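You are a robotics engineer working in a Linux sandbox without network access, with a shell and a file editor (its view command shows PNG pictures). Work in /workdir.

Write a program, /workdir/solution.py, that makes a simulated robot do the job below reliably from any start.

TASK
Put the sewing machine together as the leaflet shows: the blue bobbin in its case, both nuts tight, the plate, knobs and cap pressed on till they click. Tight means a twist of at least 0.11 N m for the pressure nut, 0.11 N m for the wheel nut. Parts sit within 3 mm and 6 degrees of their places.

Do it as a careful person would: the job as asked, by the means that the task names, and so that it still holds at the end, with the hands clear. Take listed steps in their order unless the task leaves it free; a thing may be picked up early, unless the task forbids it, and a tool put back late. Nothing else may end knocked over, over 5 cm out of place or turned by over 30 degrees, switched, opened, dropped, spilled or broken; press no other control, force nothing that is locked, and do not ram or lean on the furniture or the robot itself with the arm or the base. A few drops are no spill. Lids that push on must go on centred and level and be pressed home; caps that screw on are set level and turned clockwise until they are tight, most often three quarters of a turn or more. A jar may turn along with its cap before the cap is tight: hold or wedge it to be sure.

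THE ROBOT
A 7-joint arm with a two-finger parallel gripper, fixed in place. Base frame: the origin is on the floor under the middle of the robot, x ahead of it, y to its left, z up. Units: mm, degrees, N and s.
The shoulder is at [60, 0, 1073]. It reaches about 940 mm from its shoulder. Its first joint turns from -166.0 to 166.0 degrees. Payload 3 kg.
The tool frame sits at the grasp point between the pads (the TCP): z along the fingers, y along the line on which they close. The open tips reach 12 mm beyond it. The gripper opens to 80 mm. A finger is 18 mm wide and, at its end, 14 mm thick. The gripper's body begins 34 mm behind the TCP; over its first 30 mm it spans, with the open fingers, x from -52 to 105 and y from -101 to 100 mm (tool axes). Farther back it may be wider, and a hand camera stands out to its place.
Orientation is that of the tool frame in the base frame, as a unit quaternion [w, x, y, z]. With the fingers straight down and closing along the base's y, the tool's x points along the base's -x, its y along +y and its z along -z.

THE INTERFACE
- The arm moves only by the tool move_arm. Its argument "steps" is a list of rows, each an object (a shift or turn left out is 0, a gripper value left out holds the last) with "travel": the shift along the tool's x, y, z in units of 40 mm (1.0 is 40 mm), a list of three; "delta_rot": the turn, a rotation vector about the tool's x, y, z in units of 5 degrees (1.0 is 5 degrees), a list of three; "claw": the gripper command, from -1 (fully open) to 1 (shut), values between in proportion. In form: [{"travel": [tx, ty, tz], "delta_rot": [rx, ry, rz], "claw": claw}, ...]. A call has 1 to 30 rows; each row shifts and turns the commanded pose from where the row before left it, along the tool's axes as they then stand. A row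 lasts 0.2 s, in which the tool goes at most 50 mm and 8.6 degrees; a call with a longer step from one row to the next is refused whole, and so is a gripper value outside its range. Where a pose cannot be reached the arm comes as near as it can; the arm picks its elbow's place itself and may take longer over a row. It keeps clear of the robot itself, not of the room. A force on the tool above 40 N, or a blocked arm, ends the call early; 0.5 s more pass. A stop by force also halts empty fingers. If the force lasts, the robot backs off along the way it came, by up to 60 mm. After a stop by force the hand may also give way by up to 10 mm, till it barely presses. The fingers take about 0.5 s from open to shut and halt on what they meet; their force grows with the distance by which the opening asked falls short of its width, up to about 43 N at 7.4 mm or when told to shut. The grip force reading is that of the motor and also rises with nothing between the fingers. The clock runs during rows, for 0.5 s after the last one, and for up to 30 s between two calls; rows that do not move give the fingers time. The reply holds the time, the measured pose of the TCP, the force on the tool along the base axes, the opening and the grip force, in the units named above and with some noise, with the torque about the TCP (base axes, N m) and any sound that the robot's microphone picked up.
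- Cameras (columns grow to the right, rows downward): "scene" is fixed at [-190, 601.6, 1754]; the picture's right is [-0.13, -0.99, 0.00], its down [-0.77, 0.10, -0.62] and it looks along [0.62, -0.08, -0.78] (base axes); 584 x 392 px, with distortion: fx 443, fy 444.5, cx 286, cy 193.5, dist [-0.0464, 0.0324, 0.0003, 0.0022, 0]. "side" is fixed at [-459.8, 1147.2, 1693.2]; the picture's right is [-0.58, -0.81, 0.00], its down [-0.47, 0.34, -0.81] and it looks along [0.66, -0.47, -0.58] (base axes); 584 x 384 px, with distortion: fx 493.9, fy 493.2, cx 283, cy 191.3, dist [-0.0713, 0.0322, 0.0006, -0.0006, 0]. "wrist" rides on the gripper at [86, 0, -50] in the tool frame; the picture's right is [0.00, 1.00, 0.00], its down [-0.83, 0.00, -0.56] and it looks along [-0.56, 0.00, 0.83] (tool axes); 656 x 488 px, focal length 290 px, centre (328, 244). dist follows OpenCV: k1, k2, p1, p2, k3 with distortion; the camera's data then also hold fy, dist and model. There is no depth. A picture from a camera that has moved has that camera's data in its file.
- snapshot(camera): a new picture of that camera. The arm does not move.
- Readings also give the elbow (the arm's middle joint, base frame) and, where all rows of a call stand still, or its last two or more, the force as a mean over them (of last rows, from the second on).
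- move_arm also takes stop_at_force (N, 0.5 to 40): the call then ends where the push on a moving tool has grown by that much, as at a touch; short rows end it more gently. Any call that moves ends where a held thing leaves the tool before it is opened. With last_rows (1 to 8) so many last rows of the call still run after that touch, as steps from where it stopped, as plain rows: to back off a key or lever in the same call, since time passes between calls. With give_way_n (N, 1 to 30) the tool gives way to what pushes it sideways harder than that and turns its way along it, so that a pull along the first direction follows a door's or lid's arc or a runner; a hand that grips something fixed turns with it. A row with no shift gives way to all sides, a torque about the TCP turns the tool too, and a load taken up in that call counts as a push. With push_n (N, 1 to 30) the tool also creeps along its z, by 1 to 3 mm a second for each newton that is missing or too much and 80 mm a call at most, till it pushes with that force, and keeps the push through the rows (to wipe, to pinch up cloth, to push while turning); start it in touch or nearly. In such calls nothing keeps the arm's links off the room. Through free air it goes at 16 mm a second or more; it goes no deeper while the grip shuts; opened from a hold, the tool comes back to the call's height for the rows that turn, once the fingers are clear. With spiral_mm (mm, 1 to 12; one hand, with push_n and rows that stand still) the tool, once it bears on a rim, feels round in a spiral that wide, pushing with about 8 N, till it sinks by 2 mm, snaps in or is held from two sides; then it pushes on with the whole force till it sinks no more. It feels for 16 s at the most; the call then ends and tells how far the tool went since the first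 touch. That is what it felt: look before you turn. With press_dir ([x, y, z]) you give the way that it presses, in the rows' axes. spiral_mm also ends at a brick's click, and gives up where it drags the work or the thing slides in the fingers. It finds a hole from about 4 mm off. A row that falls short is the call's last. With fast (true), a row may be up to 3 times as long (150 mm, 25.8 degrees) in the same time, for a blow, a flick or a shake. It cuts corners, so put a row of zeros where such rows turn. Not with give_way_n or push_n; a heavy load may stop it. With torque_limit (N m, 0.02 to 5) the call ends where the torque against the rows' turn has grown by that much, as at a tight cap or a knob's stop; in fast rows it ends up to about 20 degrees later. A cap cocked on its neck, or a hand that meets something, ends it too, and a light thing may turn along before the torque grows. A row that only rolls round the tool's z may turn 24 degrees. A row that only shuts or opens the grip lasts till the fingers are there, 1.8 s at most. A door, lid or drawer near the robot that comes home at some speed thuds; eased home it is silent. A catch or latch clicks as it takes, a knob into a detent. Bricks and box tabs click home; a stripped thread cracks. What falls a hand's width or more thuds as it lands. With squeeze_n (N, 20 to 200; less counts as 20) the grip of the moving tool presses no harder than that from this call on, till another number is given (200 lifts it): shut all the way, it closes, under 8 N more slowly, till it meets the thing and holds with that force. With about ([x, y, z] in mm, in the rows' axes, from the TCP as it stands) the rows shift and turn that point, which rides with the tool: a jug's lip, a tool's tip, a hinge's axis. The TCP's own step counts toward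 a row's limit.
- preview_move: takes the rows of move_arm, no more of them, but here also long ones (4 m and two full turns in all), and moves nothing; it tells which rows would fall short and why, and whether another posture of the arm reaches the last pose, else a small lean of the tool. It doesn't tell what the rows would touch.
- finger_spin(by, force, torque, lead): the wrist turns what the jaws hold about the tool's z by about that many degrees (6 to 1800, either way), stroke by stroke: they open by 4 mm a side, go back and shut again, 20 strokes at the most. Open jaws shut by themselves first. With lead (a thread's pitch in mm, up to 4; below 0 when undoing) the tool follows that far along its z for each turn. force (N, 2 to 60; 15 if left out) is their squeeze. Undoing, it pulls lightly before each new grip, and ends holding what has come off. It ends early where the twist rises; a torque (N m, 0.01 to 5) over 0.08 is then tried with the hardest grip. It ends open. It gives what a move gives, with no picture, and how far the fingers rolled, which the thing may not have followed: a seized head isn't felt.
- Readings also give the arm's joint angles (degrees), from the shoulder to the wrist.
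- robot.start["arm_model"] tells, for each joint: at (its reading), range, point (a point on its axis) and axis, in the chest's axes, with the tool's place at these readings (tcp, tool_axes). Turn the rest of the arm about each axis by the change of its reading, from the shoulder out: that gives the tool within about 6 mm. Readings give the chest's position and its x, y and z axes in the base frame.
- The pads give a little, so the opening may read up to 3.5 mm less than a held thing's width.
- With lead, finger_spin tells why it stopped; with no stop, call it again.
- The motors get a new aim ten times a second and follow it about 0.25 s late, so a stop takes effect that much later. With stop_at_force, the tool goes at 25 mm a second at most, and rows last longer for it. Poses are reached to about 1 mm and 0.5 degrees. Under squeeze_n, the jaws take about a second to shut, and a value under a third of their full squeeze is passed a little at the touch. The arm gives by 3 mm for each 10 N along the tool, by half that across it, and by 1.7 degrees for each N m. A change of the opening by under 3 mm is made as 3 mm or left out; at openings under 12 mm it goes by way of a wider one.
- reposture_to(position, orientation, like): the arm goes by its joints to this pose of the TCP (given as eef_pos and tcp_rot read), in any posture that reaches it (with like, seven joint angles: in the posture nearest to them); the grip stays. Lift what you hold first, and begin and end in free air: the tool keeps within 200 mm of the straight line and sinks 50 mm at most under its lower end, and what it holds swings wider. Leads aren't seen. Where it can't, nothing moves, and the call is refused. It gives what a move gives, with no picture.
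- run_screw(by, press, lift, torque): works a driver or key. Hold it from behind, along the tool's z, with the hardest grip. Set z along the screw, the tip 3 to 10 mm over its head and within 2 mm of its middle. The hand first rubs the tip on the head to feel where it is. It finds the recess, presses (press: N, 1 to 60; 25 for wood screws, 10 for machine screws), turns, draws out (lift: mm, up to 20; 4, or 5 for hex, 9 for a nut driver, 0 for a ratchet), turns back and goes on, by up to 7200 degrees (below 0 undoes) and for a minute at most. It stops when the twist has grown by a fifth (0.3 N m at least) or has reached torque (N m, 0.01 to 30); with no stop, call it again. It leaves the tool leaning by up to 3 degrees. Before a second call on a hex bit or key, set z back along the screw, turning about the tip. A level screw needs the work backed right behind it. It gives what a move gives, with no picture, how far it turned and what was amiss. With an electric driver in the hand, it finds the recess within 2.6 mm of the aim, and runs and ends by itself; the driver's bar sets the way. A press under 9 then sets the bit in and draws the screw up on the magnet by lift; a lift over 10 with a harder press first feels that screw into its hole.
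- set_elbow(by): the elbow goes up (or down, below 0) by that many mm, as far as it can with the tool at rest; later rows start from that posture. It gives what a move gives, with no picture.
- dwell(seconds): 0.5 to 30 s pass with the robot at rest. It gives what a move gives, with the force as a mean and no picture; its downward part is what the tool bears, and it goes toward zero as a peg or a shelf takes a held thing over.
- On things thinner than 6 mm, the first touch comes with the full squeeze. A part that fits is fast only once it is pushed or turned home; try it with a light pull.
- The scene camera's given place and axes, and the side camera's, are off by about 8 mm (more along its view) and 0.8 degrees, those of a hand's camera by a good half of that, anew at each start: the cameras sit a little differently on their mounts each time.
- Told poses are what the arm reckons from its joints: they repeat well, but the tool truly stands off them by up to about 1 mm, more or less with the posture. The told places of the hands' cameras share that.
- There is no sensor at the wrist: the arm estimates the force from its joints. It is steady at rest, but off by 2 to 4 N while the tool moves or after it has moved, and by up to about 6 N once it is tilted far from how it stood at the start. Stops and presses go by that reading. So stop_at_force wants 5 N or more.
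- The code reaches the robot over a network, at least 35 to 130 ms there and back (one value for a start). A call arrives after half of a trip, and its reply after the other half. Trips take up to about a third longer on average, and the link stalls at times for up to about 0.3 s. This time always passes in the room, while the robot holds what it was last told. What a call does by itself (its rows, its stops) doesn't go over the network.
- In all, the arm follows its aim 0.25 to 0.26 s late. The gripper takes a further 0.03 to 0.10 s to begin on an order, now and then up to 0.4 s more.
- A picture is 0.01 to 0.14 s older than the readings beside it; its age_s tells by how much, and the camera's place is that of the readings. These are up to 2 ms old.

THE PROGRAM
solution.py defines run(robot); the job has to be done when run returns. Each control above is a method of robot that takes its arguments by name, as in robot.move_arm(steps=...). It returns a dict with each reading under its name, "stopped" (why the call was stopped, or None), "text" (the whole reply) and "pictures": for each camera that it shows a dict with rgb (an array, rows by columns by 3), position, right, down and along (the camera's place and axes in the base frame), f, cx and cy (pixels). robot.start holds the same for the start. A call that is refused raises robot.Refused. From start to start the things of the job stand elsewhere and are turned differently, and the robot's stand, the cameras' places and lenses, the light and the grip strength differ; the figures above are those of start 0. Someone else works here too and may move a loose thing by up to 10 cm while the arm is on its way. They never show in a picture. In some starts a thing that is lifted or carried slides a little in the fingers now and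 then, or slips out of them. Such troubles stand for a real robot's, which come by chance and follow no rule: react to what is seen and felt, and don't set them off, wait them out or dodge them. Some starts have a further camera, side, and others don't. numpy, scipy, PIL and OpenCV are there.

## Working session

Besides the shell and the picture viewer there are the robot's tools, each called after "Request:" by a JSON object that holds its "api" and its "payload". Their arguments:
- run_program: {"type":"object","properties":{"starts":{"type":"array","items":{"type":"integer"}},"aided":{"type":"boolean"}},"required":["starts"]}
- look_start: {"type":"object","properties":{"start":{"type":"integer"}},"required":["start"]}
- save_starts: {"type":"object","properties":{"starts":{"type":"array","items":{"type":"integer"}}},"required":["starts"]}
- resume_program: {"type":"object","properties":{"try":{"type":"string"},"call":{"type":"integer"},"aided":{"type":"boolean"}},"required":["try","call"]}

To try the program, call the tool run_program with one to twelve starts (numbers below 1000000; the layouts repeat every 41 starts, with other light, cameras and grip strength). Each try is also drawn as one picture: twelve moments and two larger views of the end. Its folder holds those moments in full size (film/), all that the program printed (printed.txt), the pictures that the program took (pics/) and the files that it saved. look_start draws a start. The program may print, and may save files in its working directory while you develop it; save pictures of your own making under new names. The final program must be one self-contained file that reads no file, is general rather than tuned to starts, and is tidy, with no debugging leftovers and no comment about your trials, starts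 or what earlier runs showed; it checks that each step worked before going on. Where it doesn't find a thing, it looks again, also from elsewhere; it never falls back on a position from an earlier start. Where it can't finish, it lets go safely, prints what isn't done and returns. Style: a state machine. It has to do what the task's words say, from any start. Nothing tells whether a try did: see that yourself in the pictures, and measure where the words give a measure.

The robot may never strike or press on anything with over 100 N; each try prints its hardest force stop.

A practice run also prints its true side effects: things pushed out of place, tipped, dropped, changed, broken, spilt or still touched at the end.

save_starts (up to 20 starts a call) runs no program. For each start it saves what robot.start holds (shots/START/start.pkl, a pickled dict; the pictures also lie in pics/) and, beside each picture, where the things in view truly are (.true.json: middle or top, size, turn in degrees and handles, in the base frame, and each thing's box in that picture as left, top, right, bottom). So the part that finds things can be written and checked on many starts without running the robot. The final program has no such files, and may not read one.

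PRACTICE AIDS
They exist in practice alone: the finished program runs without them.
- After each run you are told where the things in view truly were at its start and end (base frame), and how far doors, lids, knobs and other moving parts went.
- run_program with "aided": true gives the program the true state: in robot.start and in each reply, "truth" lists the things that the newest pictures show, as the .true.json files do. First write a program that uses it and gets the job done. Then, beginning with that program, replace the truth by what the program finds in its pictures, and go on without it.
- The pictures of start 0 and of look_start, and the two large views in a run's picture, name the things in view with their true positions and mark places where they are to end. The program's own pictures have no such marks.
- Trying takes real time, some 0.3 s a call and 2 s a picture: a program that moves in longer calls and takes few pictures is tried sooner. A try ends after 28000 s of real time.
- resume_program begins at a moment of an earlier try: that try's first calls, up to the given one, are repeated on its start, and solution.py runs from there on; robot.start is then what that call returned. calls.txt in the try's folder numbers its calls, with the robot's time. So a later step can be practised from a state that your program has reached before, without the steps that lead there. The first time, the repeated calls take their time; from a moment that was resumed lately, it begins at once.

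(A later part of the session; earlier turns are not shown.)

View /tmp/m_scene.png

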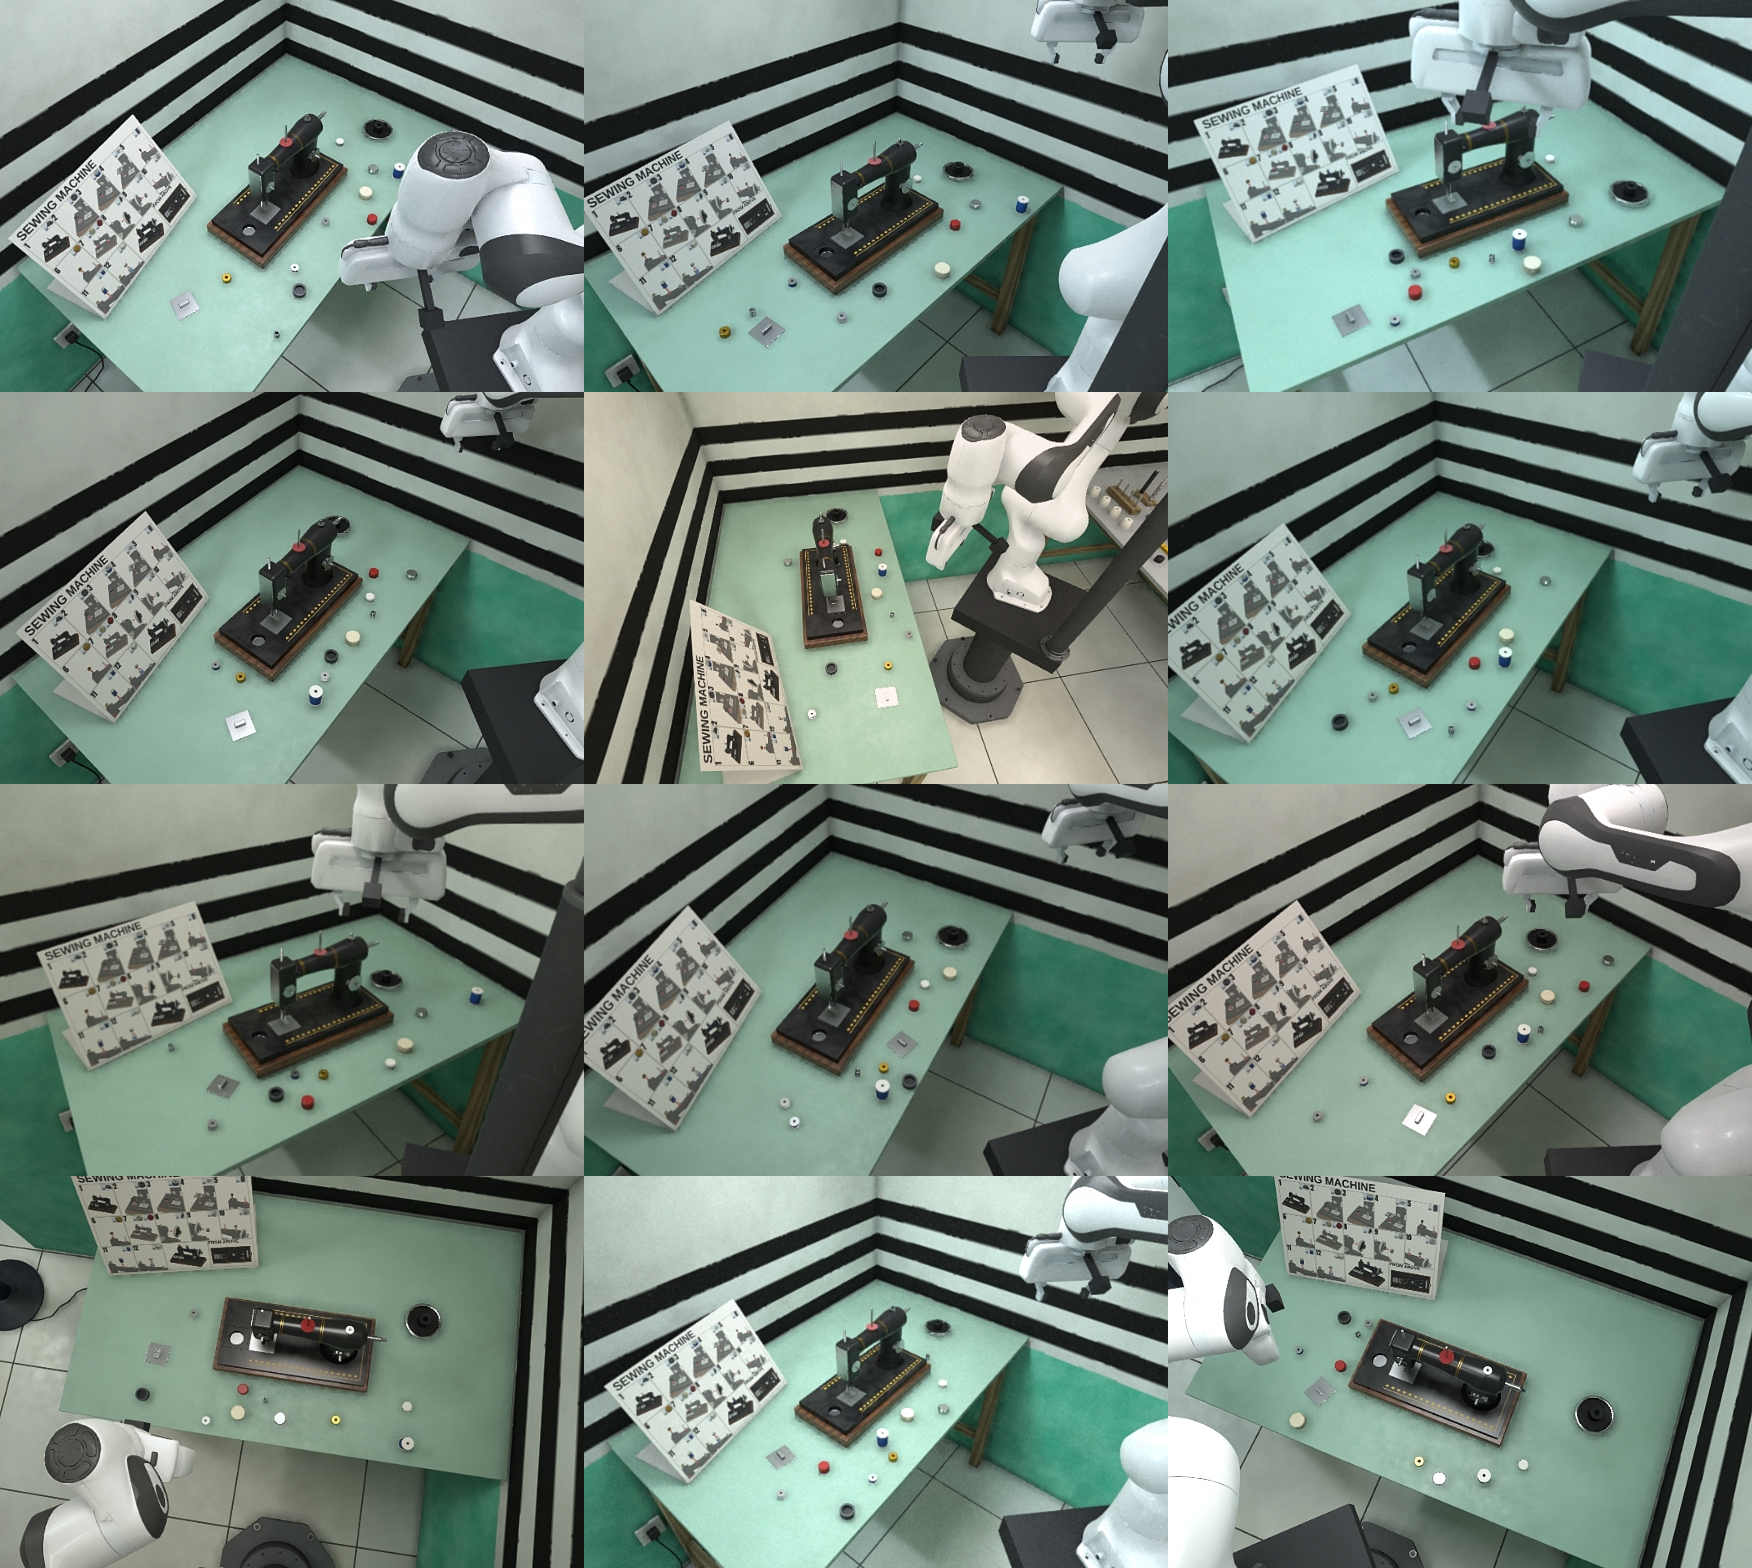

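View /tmp/m_wrist.png

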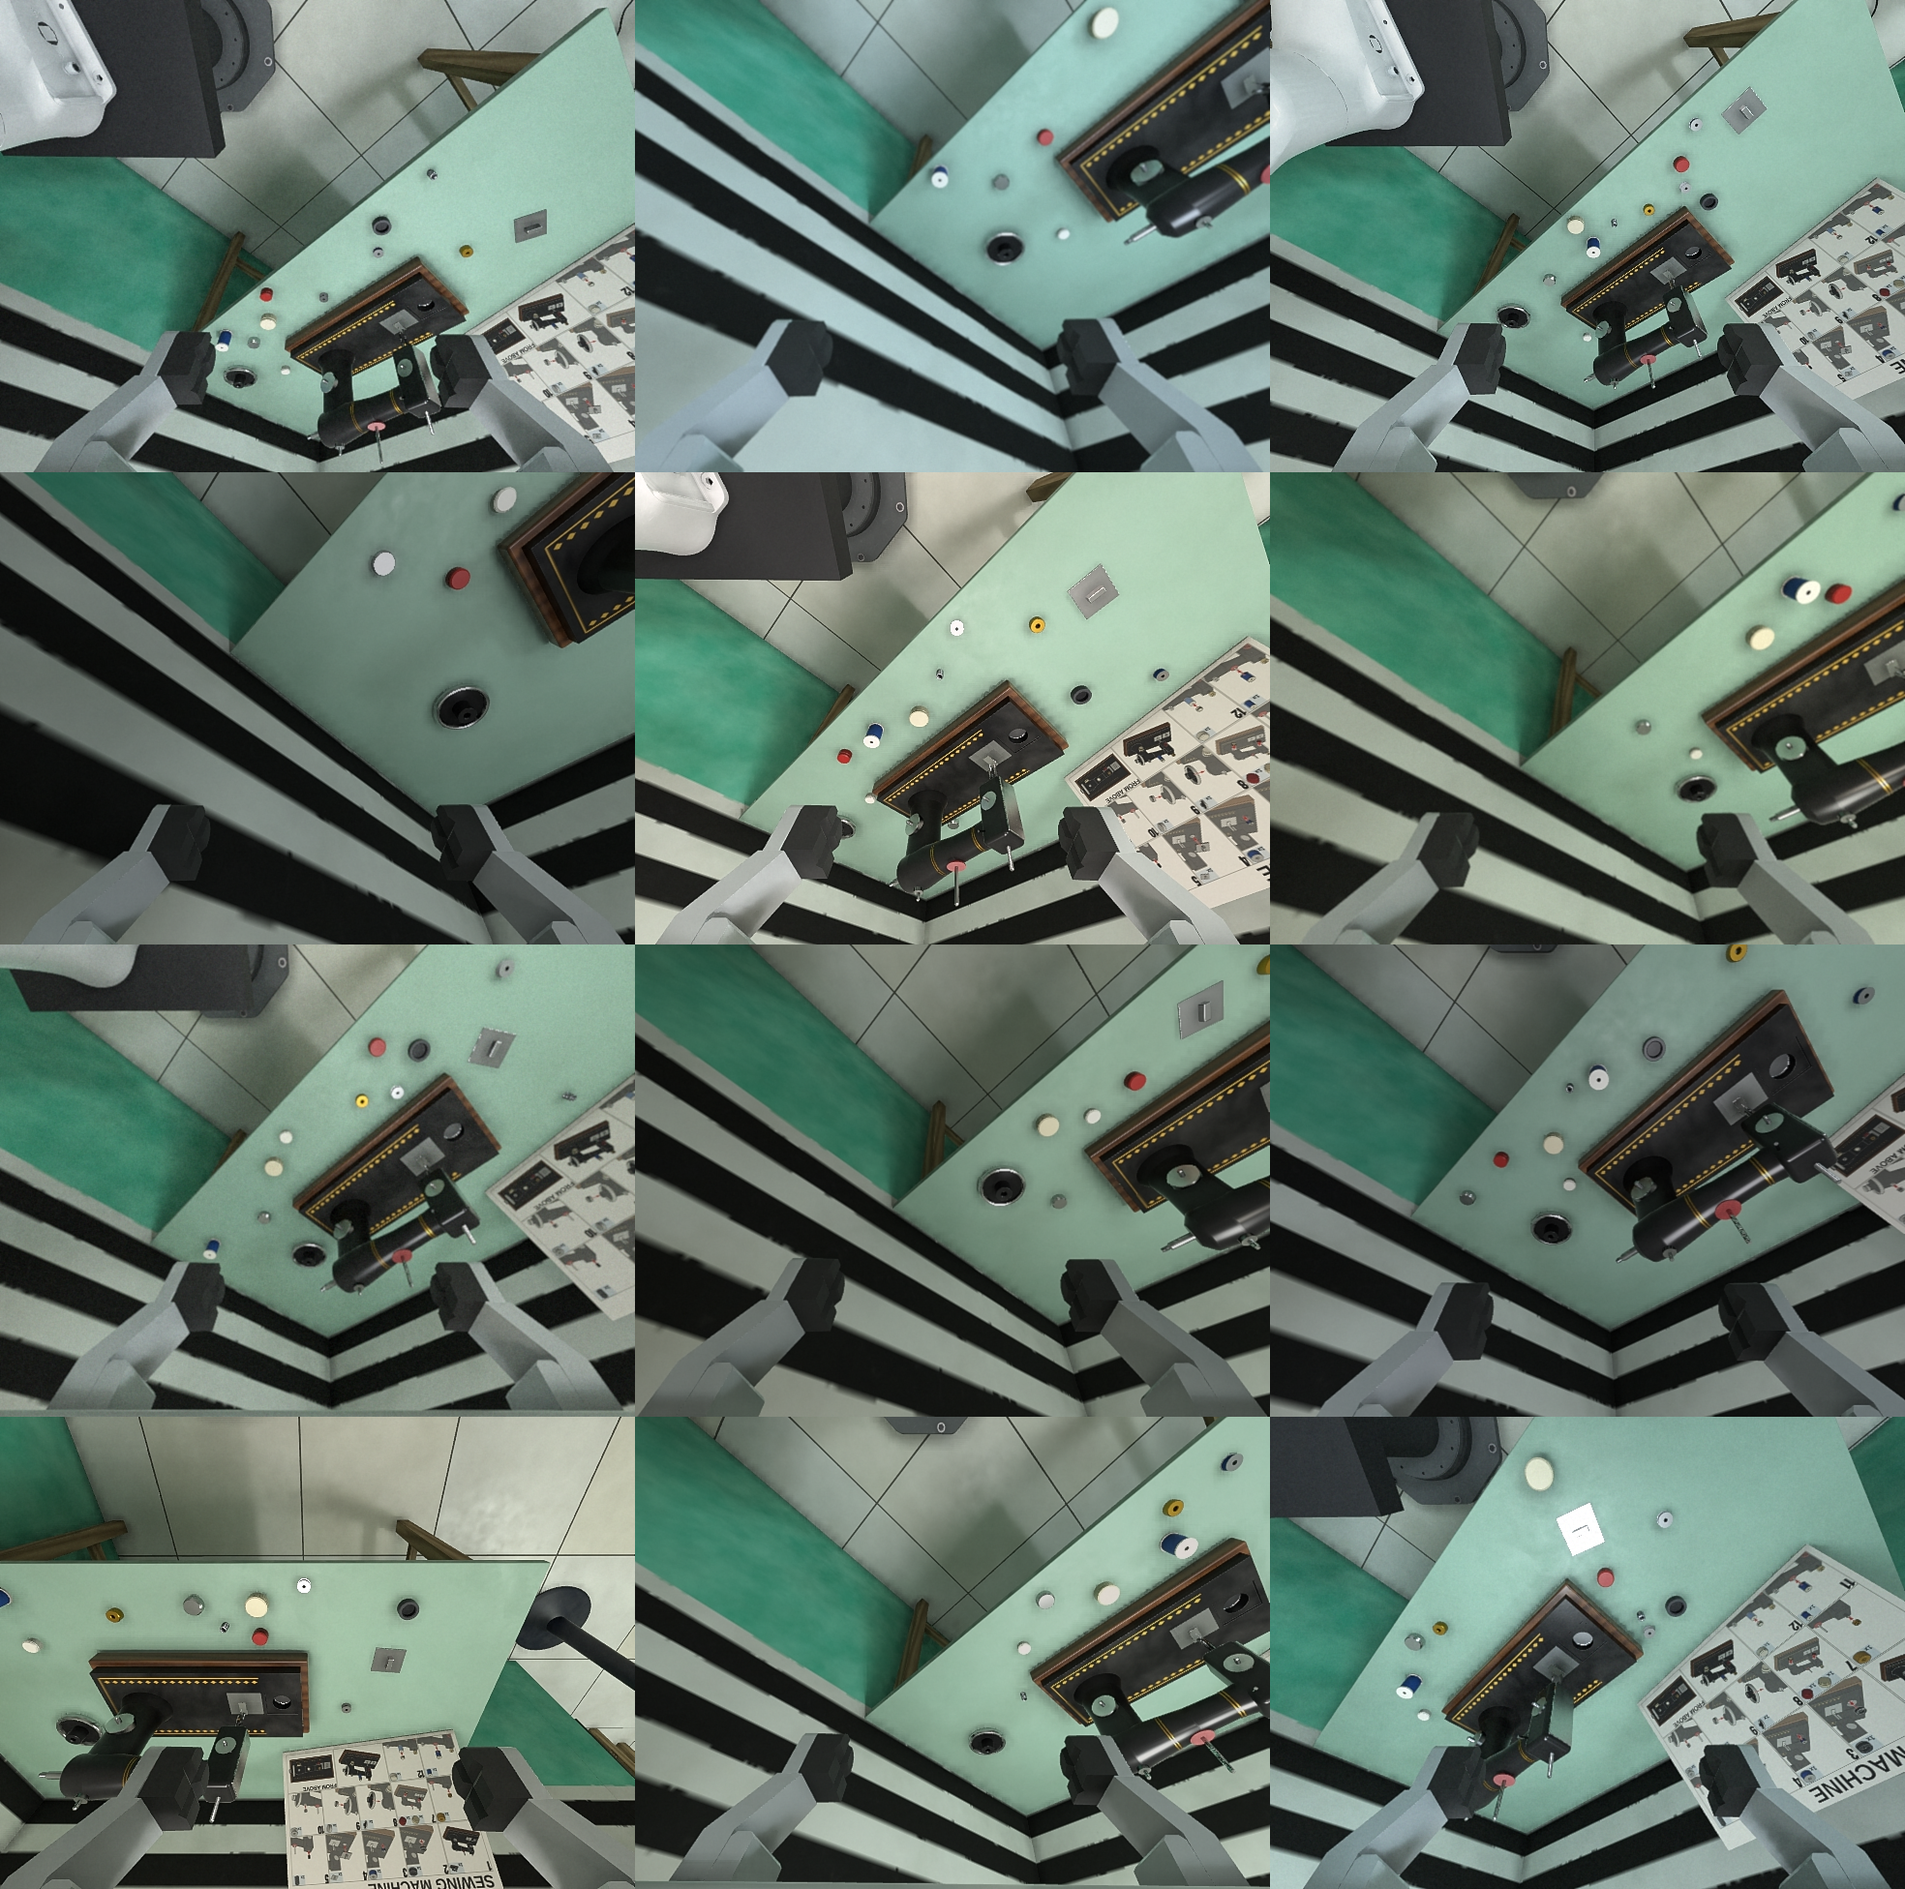

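Request:
{"api": "save_starts", "payload": {"starts": [20,21,22,23,24,25,26,27,28,29,30,31,32,33,34,35,36,37,38,39]}}

```text
shots/20: start.pkl, pics/000_scene.true.json, pics/000_wrist.true.json, pics/000_side.true.json
shots/21: start.pkl, pics/000_scene.true.json, pics/000_wrist.true.json, pics/000_side.true.json
shots/22: start.pkl, pics/000_scene.true.json, pics/000_wrist.true.json, pics/000_side.true.json
shots/23: start.pkl, pics/000_scene.true.json, pics/000_wrist.true.json, pics/000_side.true.json
shots/24: start.pkl, pics/000_scene.true.json, pics/000_wrist.true.json, pics/000_side.true.json
shots/25: start.pkl, pics/000_scene.true.json, pics/000_wrist.true.json, pics/000_side.true.json
shots/26: start.pkl, pics/000_scene.true.json, pics/000_wrist.true.json, pics/000_side.true.json
shots/27: start.pkl, pics/000_scene.true.json, pics/000_wrist.true.json, pics/000_side.true.json
shots/28: start.pkl, pics/000_scene.true.json, pics/000_wrist.true.json, pics/000_side.true.json
shots/29: start.pkl, pics/000_scene.true.json, pics/000_wrist.true.json, pics/000_side.true.json
shots/30: start.pkl, pics/000_scene.true.json, pics/000_wrist.true.json, pics/000_side.true.json
shots/31: start.pkl, pics/000_scene.true.json, pics/000_wrist.true.json, pics/000_side.true.json
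shots/32: start.pkl, pics/000_scene.true.json, pics/000_wrist.true.json, pics/000_side.true.json
shots/33: start.pkl, pics/000_scene.true.json, pics/000_wrist.true.json, pics/000_side.true.json
shots/34: start.pkl, pics/000_scene.true.json, pics/000_wrist.true.json, pics/000_side.true.json
shots/35: start.pkl, pics/000_scene.true.json, pics/000_wrist.true.json, pics/000_side.true.json
shots/36: start.pkl, pics/000_scene.true.json, pics/000_wrist.true.json, pics/000_side.true.json
shots/37: start.pkl, pics/000_scene.true.json, pics/000_wrist.true.json, pics/000_side.true.json
shots/38: start.pkl, pics/000_scene.true.json, pics/000_wrist.true.json, pics/000_side.true.json
shots/39: start.pkl, pics/000_scene.true.json, pics/000_wrist.true.json, pics/000_side.true.json
```

Request:
{"api": "save_starts", "payload": {"starts": [40,41,42,43]}}

```text
shots/40: start.pkl, pics/000_scene.true.json, pics/000_wrist.true.json, pics/000_side.true.json
shots/41: start.pkl, pics/000_scene.true.json, pics/000_wrist.true.json, pics/000_side.true.json
shots/42: start.pkl, pics/000_scene.true.json, pics/000_wrist.true.json, pics/000_side.true.json
shots/43: start.pkl, pics/000_scene.true.json, pics/000_wrist.true.json, pics/000_side.true.json
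```

Request:
{"api": "look_start", "payload": {"start": 9}}

```text
time: 0.0
eef_pos: [451.5, 284.2, 1143.4]
tcp_rot: [0.0, 0.0, 1.0, 0.0]
ft_force: [0.0, 0.0, 0.0]
ft_torque: [0.0, 0.0, 0.0]
grip_width: 80.0
gripper_force: 0.1
joint angles: [34.5, -13.5, 1.3, 122.9, 0.3, 70.7, 35.7]
elbow: [64.0, 5.0, 1399.9]
chest position: [-0.1, 0.1, 1073.0]
chest axes: [[1.0, -0.0004, 0.0], [0.0004, 1.0, 0.0], [0.0, 0.0, 1.0]]
pictures: runs/004_start9/pics/000_scene.png, runs/004_start9/pics/000_wrist.png, runs/004_start9/pics/000_side.png
```

```bash
cd /workdir; python3 -c "
import pickle,json,numpy as np
for s in range(44):
    d=pickle.load(open(f'shots/{s}/start.pkl','rb'))
    t={}
    for c in d['pictures']:
        for th in json.load(open(f'shots/{s}/pics/000_{c}.true.json'))['things']:
            t[th['name']]=th
    sh=np.array([60,0])
    far=max((np.linalg.norm(np.array(v['centre'][:2])-sh),n) for n,v in t.items() if n!='sewing machine')
    near=min((np.linalg.norm(np.array(v['centre'][:2])-sh),n) for n,v in t.items() if n!='sewing machine')
    ps=[(n,np.array(v['centre'][:2]),v['size'][0]/2) for n,v in t.items() if n!='sewing machine']
    gap=min((np.linalg.norm(a[1]-b[1])-a[2]-b[2],a[0],b[0]) for i,a in enumerate(ps) for b in ps[:i])
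    print(s,d['eef_pos'],d['chest position'][2],len(d['pictures']),np.round(d['pictures']['scene']['position']),len(t),'far %.0f %s'%far,'near %.0f'%near[0],'gap %.0f'%gap[0], (t['sewing machine']['centre'],t['sewing machine']['yaw']) if 'sewing machine' in t else '', {v['foot_top_z'][0] for v in t.values()},{v['tilt'] for v in t.values()})
"

```

```text
0 [96.6, 387.1, 1140.3] 1073.0 3 [-190.  602. 1754.] 12 far 828 cover plate near 498 gap 37  {730.0} {0}
1 [511.8, -13.9, 1238.7] 1073.1 3 [-399.  413. 1562.] 12 far 792 hand wheel near 412 gap 24  {730.0} {0}
2 [91.4, 387.0, 1234.6] 1073.0 3 [-429.  268. 1540.] 12 far 788 reel cap near 449 gap 31  {730.0} {0}
3 [529.9, 160.5, 1136.1] 1072.9 3 [-372.  715. 1688.] 12 far 856 wound bobbin near 506 gap 32  {730.0} {0}
4 [170.6, 382.2, 1143.6] 1073.2 3 [  -8.  929. 1672.] 12 far 815 wheel nut near 427 gap 52  {730.0} {0}
5 [366.9, 108.1, 1161.6] 1073.1 3 [-323.  692. 1587.] 12 far 868 hand wheel near 529 gap 28  {730.0} {0}
6 [224.0, 332.8, 1206.2] 1073.0 3 [-483.  292. 1533.] 12 far 834 presser spring near 417 gap 41  {730.0} {0}
7 [510.1, -67.3, 1177.8] 1073.1 3 [-154.  571. 1699.] 12 far 778 wheel nut near 435 gap 33  {730.0} {0}
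8 [421.1, 220.9, 1183.1] 1073.1 3 [-234.  421. 1704.] 13 far 755 hand wheel near 450 gap 30 ([544.0, 410.0, 872.0], -45.0) {730.0} {0}
9 [451.5, 284.2, 1143.4] 1073.0 3 [ 490.   37. 1980.] 12 far 881 hand wheel near 520 gap 30  {730.0} {0}
10 [386.6, 97.3, 1174.5] 1073.1 3 [-307.  567. 1573.] 12 far 887 hand wheel near 527 gap 29  {730.0} {0}
11 [186.7, 520.9, 1145.5] 1073.1 3 [ 348.   51. 1972.] 13 far 763 hand wheel near 372 gap 24 ([474.0, 410.0, 872.0], -45.0) {730.0} {0}
12 [391.4, 121.0, 1202.5] 1073.0 3 [-295.  485. 1800.] 12 far 761 wound bobbin near 412 gap 30  {730.0} {0}
13 [522.8, 176.8, 1238.9] 1073.2 3 [-529.  526. 1611.] 12 far 703 hand wheel near 298 gap 38  {730.0} {0}
14 [455.6, 203.2, 1182.4] 1073.1 3 [-211.  590. 1630.] 13 far 800 hand wheel near 469 gap 30 ([615.0, 410.0, 872.0], -45.0) {730.0} {0}
15 [416.2, 170.5, 1166.5] 1073.1 3 [-145.  468. 1807.] 12 far 866 hand wheel near 490 gap 38  {730.0} {0}
16 [397.7, -309.7, 1163.0] 1073.0 3 [   0.  433. 1680.] 12 far 813 hand wheel near 421 gap 24  {730.0} {0}
17 [466.3, 139.4, 1150.7] 1073.3 3 [-248.  691. 1763.] 12 far 845 wound bobbin near 515 gap 29  {730.0} {0}
18 [400.8, 243.1, 1157.1] 1073.0 3 [-311.  551. 1650.] 13 far 711 hand wheel near 441 gap 28 ([544.0, 410.0, 872.0], -45.0) {730.0} {0}
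19 [-3.3, 394.7, 1193.2] 1073.0 3 [-231.  683. 1635.] 12 far 811 hand wheel near 456 gap 24  {730.0} {0}
20 [444.6, 268.4, 1205.3] 1073.1 3 [-319.  367. 1689.] 13 far 727 bobbin case near 424 gap 29 ([438.0, 445.0, 872.0], -45.0) {730.0} {0}
21 [223.9, 450.4, 1228.5] 1073.0 3 [-546.  573. 1473.] 13 far 829 empty bobbin near 457 gap 36 ([403.0, 552.0, 872.0], -45.0) {730.0} {0}
22 [434.2, 132.6, 1220.4] 1072.9 3 [-453.  485. 1521.] 12 far 824 empty bobbin near 458 gap 26  {730.0} {0}
23 [263.1, 407.6, 1201.2] 1073.1 3 [-558.  337. 1455.] 13 far 839 wound bobbin near 498 gap 31 ([403.0, 622.0, 872.0], -45.0) {730.0} {0}
24 [223.7, 483.5, 1223.7] 1073.0 3 [-464.  554. 1549.] 13 far 690 stitch knob near 302 gap 35 ([403.0, 410.0, 872.0], -45.0) {730.0} {0}
25 [318.7, 266.0, 1196.2] 1072.8 3 [-224.  660. 1657.] 12 far 840 hand wheel near 494 gap 38  {730.0} {0}
26 [233.6, 425.1, 1202.9] 1073.1 3 [-383.  402. 1668.] 13 far 785 wound bobbin near 423 gap 33 ([474.0, 481.0, 872.0], -45.0) {730.0} {0}
27 [42.2, 415.4, 1138.7] 1073.0 3 [-458.  803. 1454.] 12 far 807 hand wheel near 405 gap 38  {730.0} {0}
28 [506.6, 29.5, 1133.1] 1073.0 3 [-355.  758. 1616.] 12 far 786 presser spring near 436 gap 33  {730.0} {0}
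29 [339.1, 268.5, 1141.9] 1073.0 3 [-436.  304. 1672.] 13 far 727 cover plate near 309 gap 44 ([403.0, 410.0, 872.0], -45.0) {730.0} {0}
30 [548.9, 62.6, 1224.5] 1073.0 3 [-306.  462. 1601.] 12 far 775 hand wheel near 362 gap 43  {730.0} {0}
31 [364.2, 205.6, 1181.7] 1073.0 3 [-350.  270. 1519.] 13 far 772 hand wheel near 385 gap 33 ([509.0, 375.0, 872.0], -45.0) {730.0} {0}
32 [296.2, 251.9, 1193.2] 1072.9 3 [-259.  553. 1637.] 12 far 717 cover plate near 484 gap 30  {730.0} {0}
33 [483.4, 218.7, 1241.5] 1073.1 3 [-648.  468. 1838.] 13 far 725 hand wheel near 363 gap 29 ([509.0, 375.0, 872.0], -45.0) {730.0} {0}
34 [357.9, 119.0, 1171.1] 1072.9 3 [ 368.  646. 1684.] 12 far 841 hand wheel near 473 gap 29  {730.0} {0}
35 [538.7, 75.9, 1228.7] 1073.0 3 [-491.  324. 1544.] 12 far 765 hand wheel near 367 gap 26  {730.0} {0}
36 [81.8, 538.2, 1190.0] 1073.0 3 [-424.  471. 1563.] 12 far 757 presser spring near 490 gap 34  {730.0} {0}
37 [254.5, 465.7, 1224.6] 1073.0 3 [-343.  541. 1472.] 12 far 810 wheel nut near 512 gap 46  {730.0} {0}
38 [478.3, 79.0, 1188.2] 1073.0 3 [-496.  440. 1497.] 12 far 712 bobbin case near 345 gap 29  {730.0} {0}
39 [431.0, -200.8, 1139.7] 1073.0 3 [  27.  625. 1787.] 12 far 723 wound bobbin near 350 gap 32  {730.0} {0}
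40 [277.0, 391.7, 1223.8] 1073.1 3 [-269.  775. 1594.] 13 far 816 wound bobbin near 522 gap 34 ([509.0, 516.0, 872.0], -45.0) {730.0} {0}
41 [59.1, 501.4, 1223.5] 1072.9 3 [-286. 1042. 1959.] 12 far 828 cover plate near 498 gap 37  {730.0} {0}
42 [216.2, 376.9, 1227.3] 1073.0 3 [-445.  368. 1494.] 12 far 792 hand wheel near 412 gap 24  {730.0} {0}
43 [71.7, 432.6, 1187.0] 1073.0 3 [-265.  746. 1682.] 12 far 788 reel cap near 449 gap 31  {730.0} {0}
```

View /workdir/runs/004_start9/pics/000_scene.png

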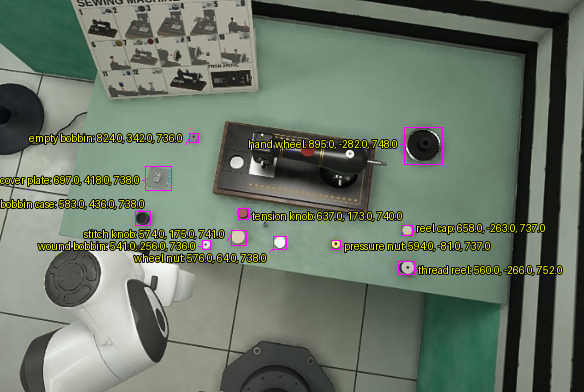

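```bash
cd /workdir; mkdir -p dev; python3 -c "
from PIL import Image
ims=[Image.open(f'/workdir/shots/24/pics/000_{c}.png') for c in ['scene','side']]
M=Image.new('RGB',(584*3,392*3+384*3))
M.paste(ims[0].resize((ims[0].size[0]*3,ims[0].size[1]*3),Image.LANCZOS),(0,0))
M.paste(ims[1].resize((ims[1].size[0]*3,ims[1].size[1]*3),Image.LANCZOS),(0,392*3))
M.save('/tmp/a.png')
"; cat shots/24/pics/000_scene.json shots/24/pics/000_side.json; cat shots/24/pics/000_scene.true.json
```

```text
{"position": [-464.4, 554.4, 1549.1], "right": [-0.1652, -0.9863, 0.0], "down": [-0.6351, 0.1064, -0.7651], "along": [0.7546, -0.1264, -0.6439], "f": 496.8, "cx": 286.0, "cy": 193.5, "fy": 498.4, "dist": [-0.0464, 0.0324, 0.0003, 0.0022, 0], "model": "radial", "age_s": 0.022}{"position": [-391.4, 1586.4, 1971.4], "right": [-0.8809, -0.4733, 0.0], "down": [-0.3004, 0.5591, -0.7728], "along": [0.3657, -0.6808, -0.6347], "f": 493.9, "cx": 283.0, "cy": 191.3, "fy": 493.2, "dist": [-0.0713, 0.0322, 0.0006, -0.0006, 0], "model": "radial", "age_s": 0.041}{"time_s": 0.0, "things": [{"name": "bobbin case", "centre": [119.0, 477.0, 738.0], "size": [35.0, 35.0, 16.0], "yaw": -115.0, "tilt": 0, "foot_top_z": [730.0, 746.0], "box": [263, 299, 280, 318]}, {"name": "wound bobbin", "centre": [275.0, 317.0, 736.0], "size": [21.0, 21.0, 12.0], "yaw": 88.0, "tilt": 0, "foot_top_z": [730.0, 741.0], "box": [328, 237, 338, 248]}, {"name": "presser spring", "centre": [296.0, 188.0, 740.0], "size": [13.0, 13.0, 20.0], "yaw": 79.0, "tilt": 0, "foot_top_z": [730.0, 750.0], "box": [383, 224, 390, 233]}, {"name": "hand wheel", "centre": [553.0, 122.0, 748.0], "size": [104.0, 104.0, 36.0], "yaw": -140.0, "tilt": 0, "foot_top_z": [730.0, 766.0], "box": [360, 147, 400, 173]}, {"name": "thread reel", "centre": [409.0, 96.0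, 752.0], "size": [31.0, 31.0, 44.0], "yaw": 155.0, "tilt": 0, "foot_top_z": [730.0, 774.0], "box": [400, 178, 416, 199]}, {"name": "empty bobbin", "centre": [201.0, 654.0, 736.0], "size": [21.0, 21.0, 12.0], "yaw": -79.0, "tilt": 0, "foot_top_z": [730.0, 741.0], "box": [174, 281, 185, 293]}, {"name": "cover plate", "centre": [121.0, 624.0, 738.0], "size": [60.0, 56.0, 16.0], "yaw": -159.0, "tilt": 0, "foot_top_z": [730.0, 746.0], "box": [177, 302, 216, 338]}, {"name": "pressure nut", "centre": [320.0, 235.0, 737.0], "size": [23.0, 23.0, 14.0], "yaw": 108.0, "tilt": 0, "foot_top_z": [730.0, 744.0], "box": [358, 219, 369, 230]}, {"name": "tension knob", "centre": [257.0, 251.0, 740.0], "size": [28.0, 28.0, 20.0], "yaw": -166.0, "tilt": 0, "foot_top_z": [730.0, 750.0], "box": [357, 236, 371, 251]}, {"name": "stitch knob", "centre": [678.0, 308.0, 741.0], "size": [38.0, 38.0, 22.0], "yaw": 118.0, "tilt": 0, "foot_top_z": [730.0, 752.0]}, {"name": "wheel nut", "centre": [569.0, -7.0, 738.0], "size": [32.0, 32.0, 17.0], "yaw": 54.0, "tilt": 0, "foot_top_z": [730.0, 747.0], "box": [416, 146, 430, 157]}, {"name": "reel cap", "centre": [675.0, 189.0, 737.0], "size": [26.0, 26.0, 15.0], "yaw": -156.0, "tilt": 0, "foot_top_z": [730.0, 745.0], "box": [339, 131, 349, 141]}, {"name": "sewing machine", "centre": [403.0, 410.0, 872.0], "size": [410.0, 200.0, 284.0], "yaw": -45.0, "tilt": 0, "foot_top_z": [730.0, 1014.0], "box": [192, 96, 362, 281]}]}
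```

View /tmp/a.png

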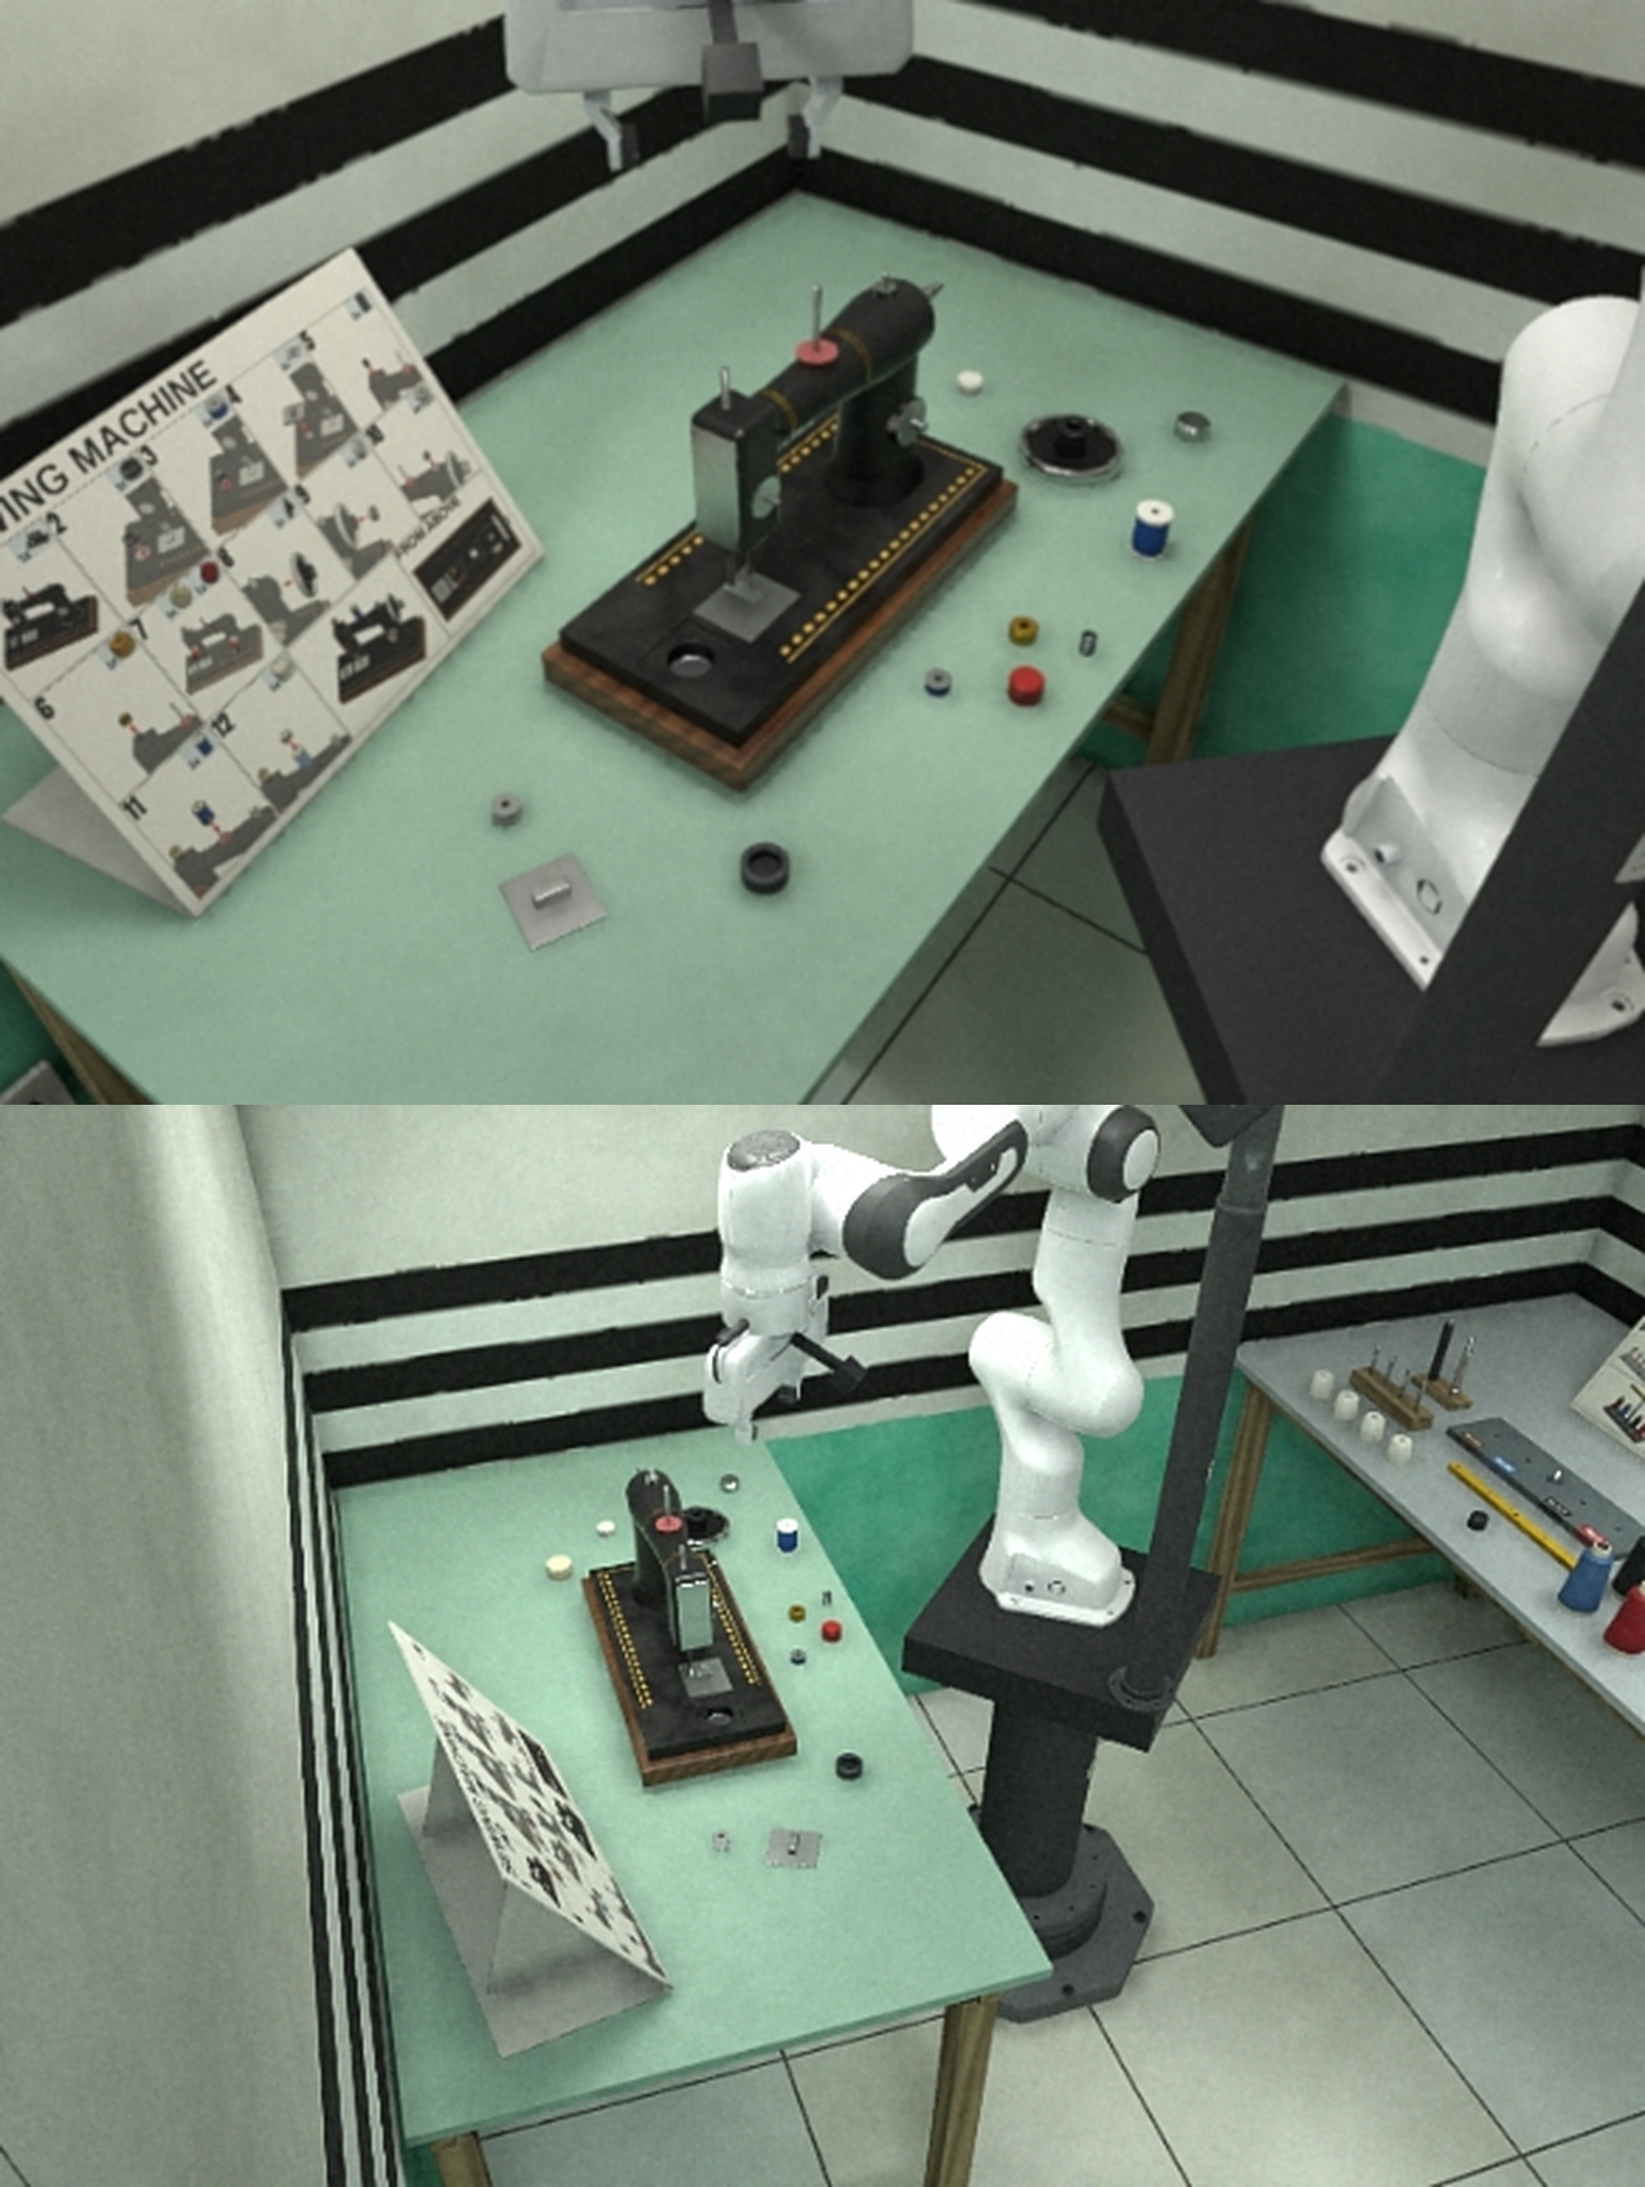

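```bash
cd /workdir; cat > dev/geo.py <<'EOF'
import numpy as np, cv2, json, pickle
from scipy.spatial.transform import Rotation as Rot
def unit(v):
    v=np.asarray(v,float); return v/np.linalg.norm(v)
class Cam:
    def __init__(s,d):
        s.p=np.array(d['position'],float); s.R=np.array([d['right'],d['down'],d['along']],float).T
        u,_,vt=np.linalg.svd(s.R); s.R=u@vt
        s.K=np.array([[d['f'],0,d['cx']],[0,d.get('fy',d['f']),d['cy']],[0,0,1.]]); s.dist=np.array(d.get('dist',[0]*5),float)
    def ray(s,uv):
        n=cv2.undistortPoints(np.array(uv,float).reshape(-1,1,2),s.K,s.dist).reshape(-1,2)
        d=np.c_[n,np.ones(len(n))]@s.R.T
        return (d/np.linalg.norm(d,axis=1)[:,None]).squeeze()
    def proj(s,P):
        Q=(np.atleast_2d(P)-s.p)@s.R
        return cv2.projectPoints(Q,np.zeros(3),np.zeros(3),s.K,s.dist)[0].reshape(-1,2).squeeze()
    def onz(s,uv,z):
        d=s.ray(uv); return s.p+d*((z-s.p[2])/d[...,2:3])
def tri(cams,uvs):
    A=np.zeros((3,3));b=np.zeros(3)
    for c,uv in zip(cams,uvs):
        d=c.ray(uv);M=np.eye(3)-np.outer(d,d);A+=M;b+=M@c.p
    return np.linalg.solve(A,b)
EOF
python3 -c "
import sys; sys.path.insert(0,'dev')
from geo import *
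a=Cam(json.load(open('shots/24/pics/000_scene.json')));b=Cam(json.load(open('shots/24/pics/000_side.json')))
k=1752/1665/3
A=lambda x,y:(x*k,y*k)
B=lambda x,y:(x*k,y*k-392)
Rm=Rot.from_euler('z',-45,degrees=True).as_matrix(); c=np.array([403,410,730])
M=lambda p:np.round(Rm.T@(p-c))
for n,p in [('BL',a.onz(A(200,925),730)),('BR',a.onz(A(548,567),730)),('BL2',b.onz(B(680,2008),730)),('TR',tri([a,b],[A(358,252),B(394,1641)])),
 ('tab1',a.onz(A(810,195),730)),('tab2',a.onz(A(1362,388),730)),('tab3',b.onz(B(1063,1990),730)),('tab4',b.onz(B(410,2160),730)),
 ('reelpin',tri([a,b],[A(827,290),B(675,1503)])),('presser',tri([a,b],[A(733,373),B(692,1548)])),('well',tri([a,b],[A(699,664),B(727,1732)]))]:
    print(n,np.round(p),M(p))
"

```

```text
BL [172. 879. 730.] [-495.  169.    0.]
BR [514. 632. 730.] [-78. 235.   0.]
BL2 [167. 834. 730.] [-466.  133.    0.]
TR [ 573.  744. 1019.] [-116.  357.  289.]
tab1 [1197.  283.  730.] [651. 472.   0.]
tab2 [ 663. -214.  730.] [ 625. -258.    0.]
tab3 [-187.  617.  730.] [-564. -271.    0.]
tab4 [ 303. 1116.  730.] [-570.  428.    0.]
reelpin [ 429.  395. 1037.] [ 29.   8. 307.]
presser [ 355.  471. 1031.] [-77.   9. 301.]
well [292. 514. 814.] [-152.   -5.   84.]
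```

```bash
cd /workdir; cat > dev/base.py <<'EOF'
import numpy as np, cv2, json, pickle, time
from scipy.spatial.transform import Rotation as Rot
def unit(v):
    v=np.asarray(v,float); return v/np.linalg.norm(v)
def q2R(q): return Rot.from_quat([q[1],q[2],q[3],q[0]]).as_matrix()
def R2q(R):
    q=Rot.from_matrix(R).as_quat(); return [float(q[3]),float(q[0]),float(q[1]),float(q[2])]
def rv(v): return Rot.from_rotvec(np.radians(np.asarray(v,float))).as_matrix()
def frame(z,x):
    z=unit(z); x=unit(np.asarray(x,float)-z*np.dot(x,z)); return np.array([x,np.cross(z,x),z]).T
CAM_P=np.array([86.,0,-50]); CAM_R=np.array([[0,1,0],[-0.8275,0,-0.5615],[-0.5615,0,0.8275]]).T
class Arm:
    def __init__(s,robot):
        s.r=robot; s.last=robot.start; s.log=[]; s.n=0
    @property
    def p(s): return np.array(s.last['eef_pos'])
    @property
    def R(s): return q2R(s.last['tcp_rot'])
    def rows(s,p,R,step=40,ang=7,p0=None,R0=None):
        p0=s.p if p0 is None else p0; R0=s.R if R0 is None else R0
        w=Rot.from_matrix(R0.T@R).as_rotvec(degrees=True)
        n=int(max(1,np.ceil(np.linalg.norm(p-p0)/step),np.ceil(np.linalg.norm(w)/ang)))
        out=[]
        for i in range(n):
            Ri=R0@rv(w*i/n)
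            out.append({'travel':list(map(float,Ri.T@(p-p0)/n/40)),'delta_rot':list(map(float,w/n/5))})
        return out
    def move(s,rows,**k):
        s.last=s.r.move_arm(steps=rows,**k); return s.last
    def goto(s,p,R=None,claw=None,step=40,**k):
        R=s.R if R is None else R; p=np.asarray(p,float)
        rows=s.rows(p,R,step)
        if claw is not None: rows[0]['claw']=claw
        for i in range(0,len(rows),30):
            s.move(rows[i:i+30],**k)
            if s.last['stopped']: break
        e=np.linalg.norm(s.p-p); a=np.degrees(Rot.from_matrix(s.R.T@R).magnitude())
        print('goto',np.round(p),'err %.1f %.1f'%(e,a),s.last['stopped'],s.last['joint angles'],s.last['ft_force'],'t',s.last['time'])
        return e<5 and a<3
    def snap(s,name='',cam='wrist'):
        d=s.r.snapshot(camera=cam); pic=d['pictures'][cam]
        s.log.append({'name':name,'cam':cam,'pic':pic,'p':s.p,'R':s.R,'q':s.last['joint angles'],'w':s.last['grip_width'],'truth':d.get('truth')})
        return d
    def save(s): pickle.dump(s.log,open('log.pkl','wb'))
def lookat(eye,tgt,xhint):
    """tool pose for which the wrist camera is at eye and looks at tgt; xhint: direction of picture's up"""
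    a=unit(np.asarray(tgt,float)-eye); up=unit(np.asarray(xhint,float)-a*np.dot(xhint,a)); d=-up
    Rc=np.array([np.cross(d,a),d,a]).T
    u,_,vt=np.linalg.svd(Rc@CAM_R.T); R=u@vt
    return np.asarray(eye,float)-R@CAM_P,R
EOF
cat > dev/e1.py <<'EOF'
def run(robot):
    A=Arm(robot)
    Rm=rv([0,0,-45]); c=np.array([403,410,730.])
    W=lambda *p:c+Rm@np.array(p,float); D=lambda *p:Rm@np.array(p,float)
    BL=W(-490,160,0);BR=W(-80,235,0);TR=W(-110,357,280)
    ex=unit(BR-BL); ey=unit(TR-BR); n=unit(np.cross(ex,ey)); ey=np.cross(n,ex)
    print(robot.start['text'])
    first=True
    for (u,v,d) in [(200,170,270),(100,220,170),(210,220,170),(320,220,170),(320,130,170),(210,130,170),(100,130,170),(200,170,270)]:
        t=BL+ex*u+ey*v
        nn=unit(n+np.array([0,0,.25]))
        p,R=lookat(t+nn*d,t,[0,0,-1])
        if first:
            A.goto([p[0],p[1],A.p[2]],R); print(A.last['text']); print(A.last.keys(), A.last['pictures'].keys())
        A.goto(p,R); d_=A.snap('leaf')
        if first: print(d_['text'],d_.keys()); first=False
    A.goto(A.p+[0,0,200])
    A.save()
EOF
cat dev/base.py dev/e1.py > solution.py
```

```text
(no output)
```

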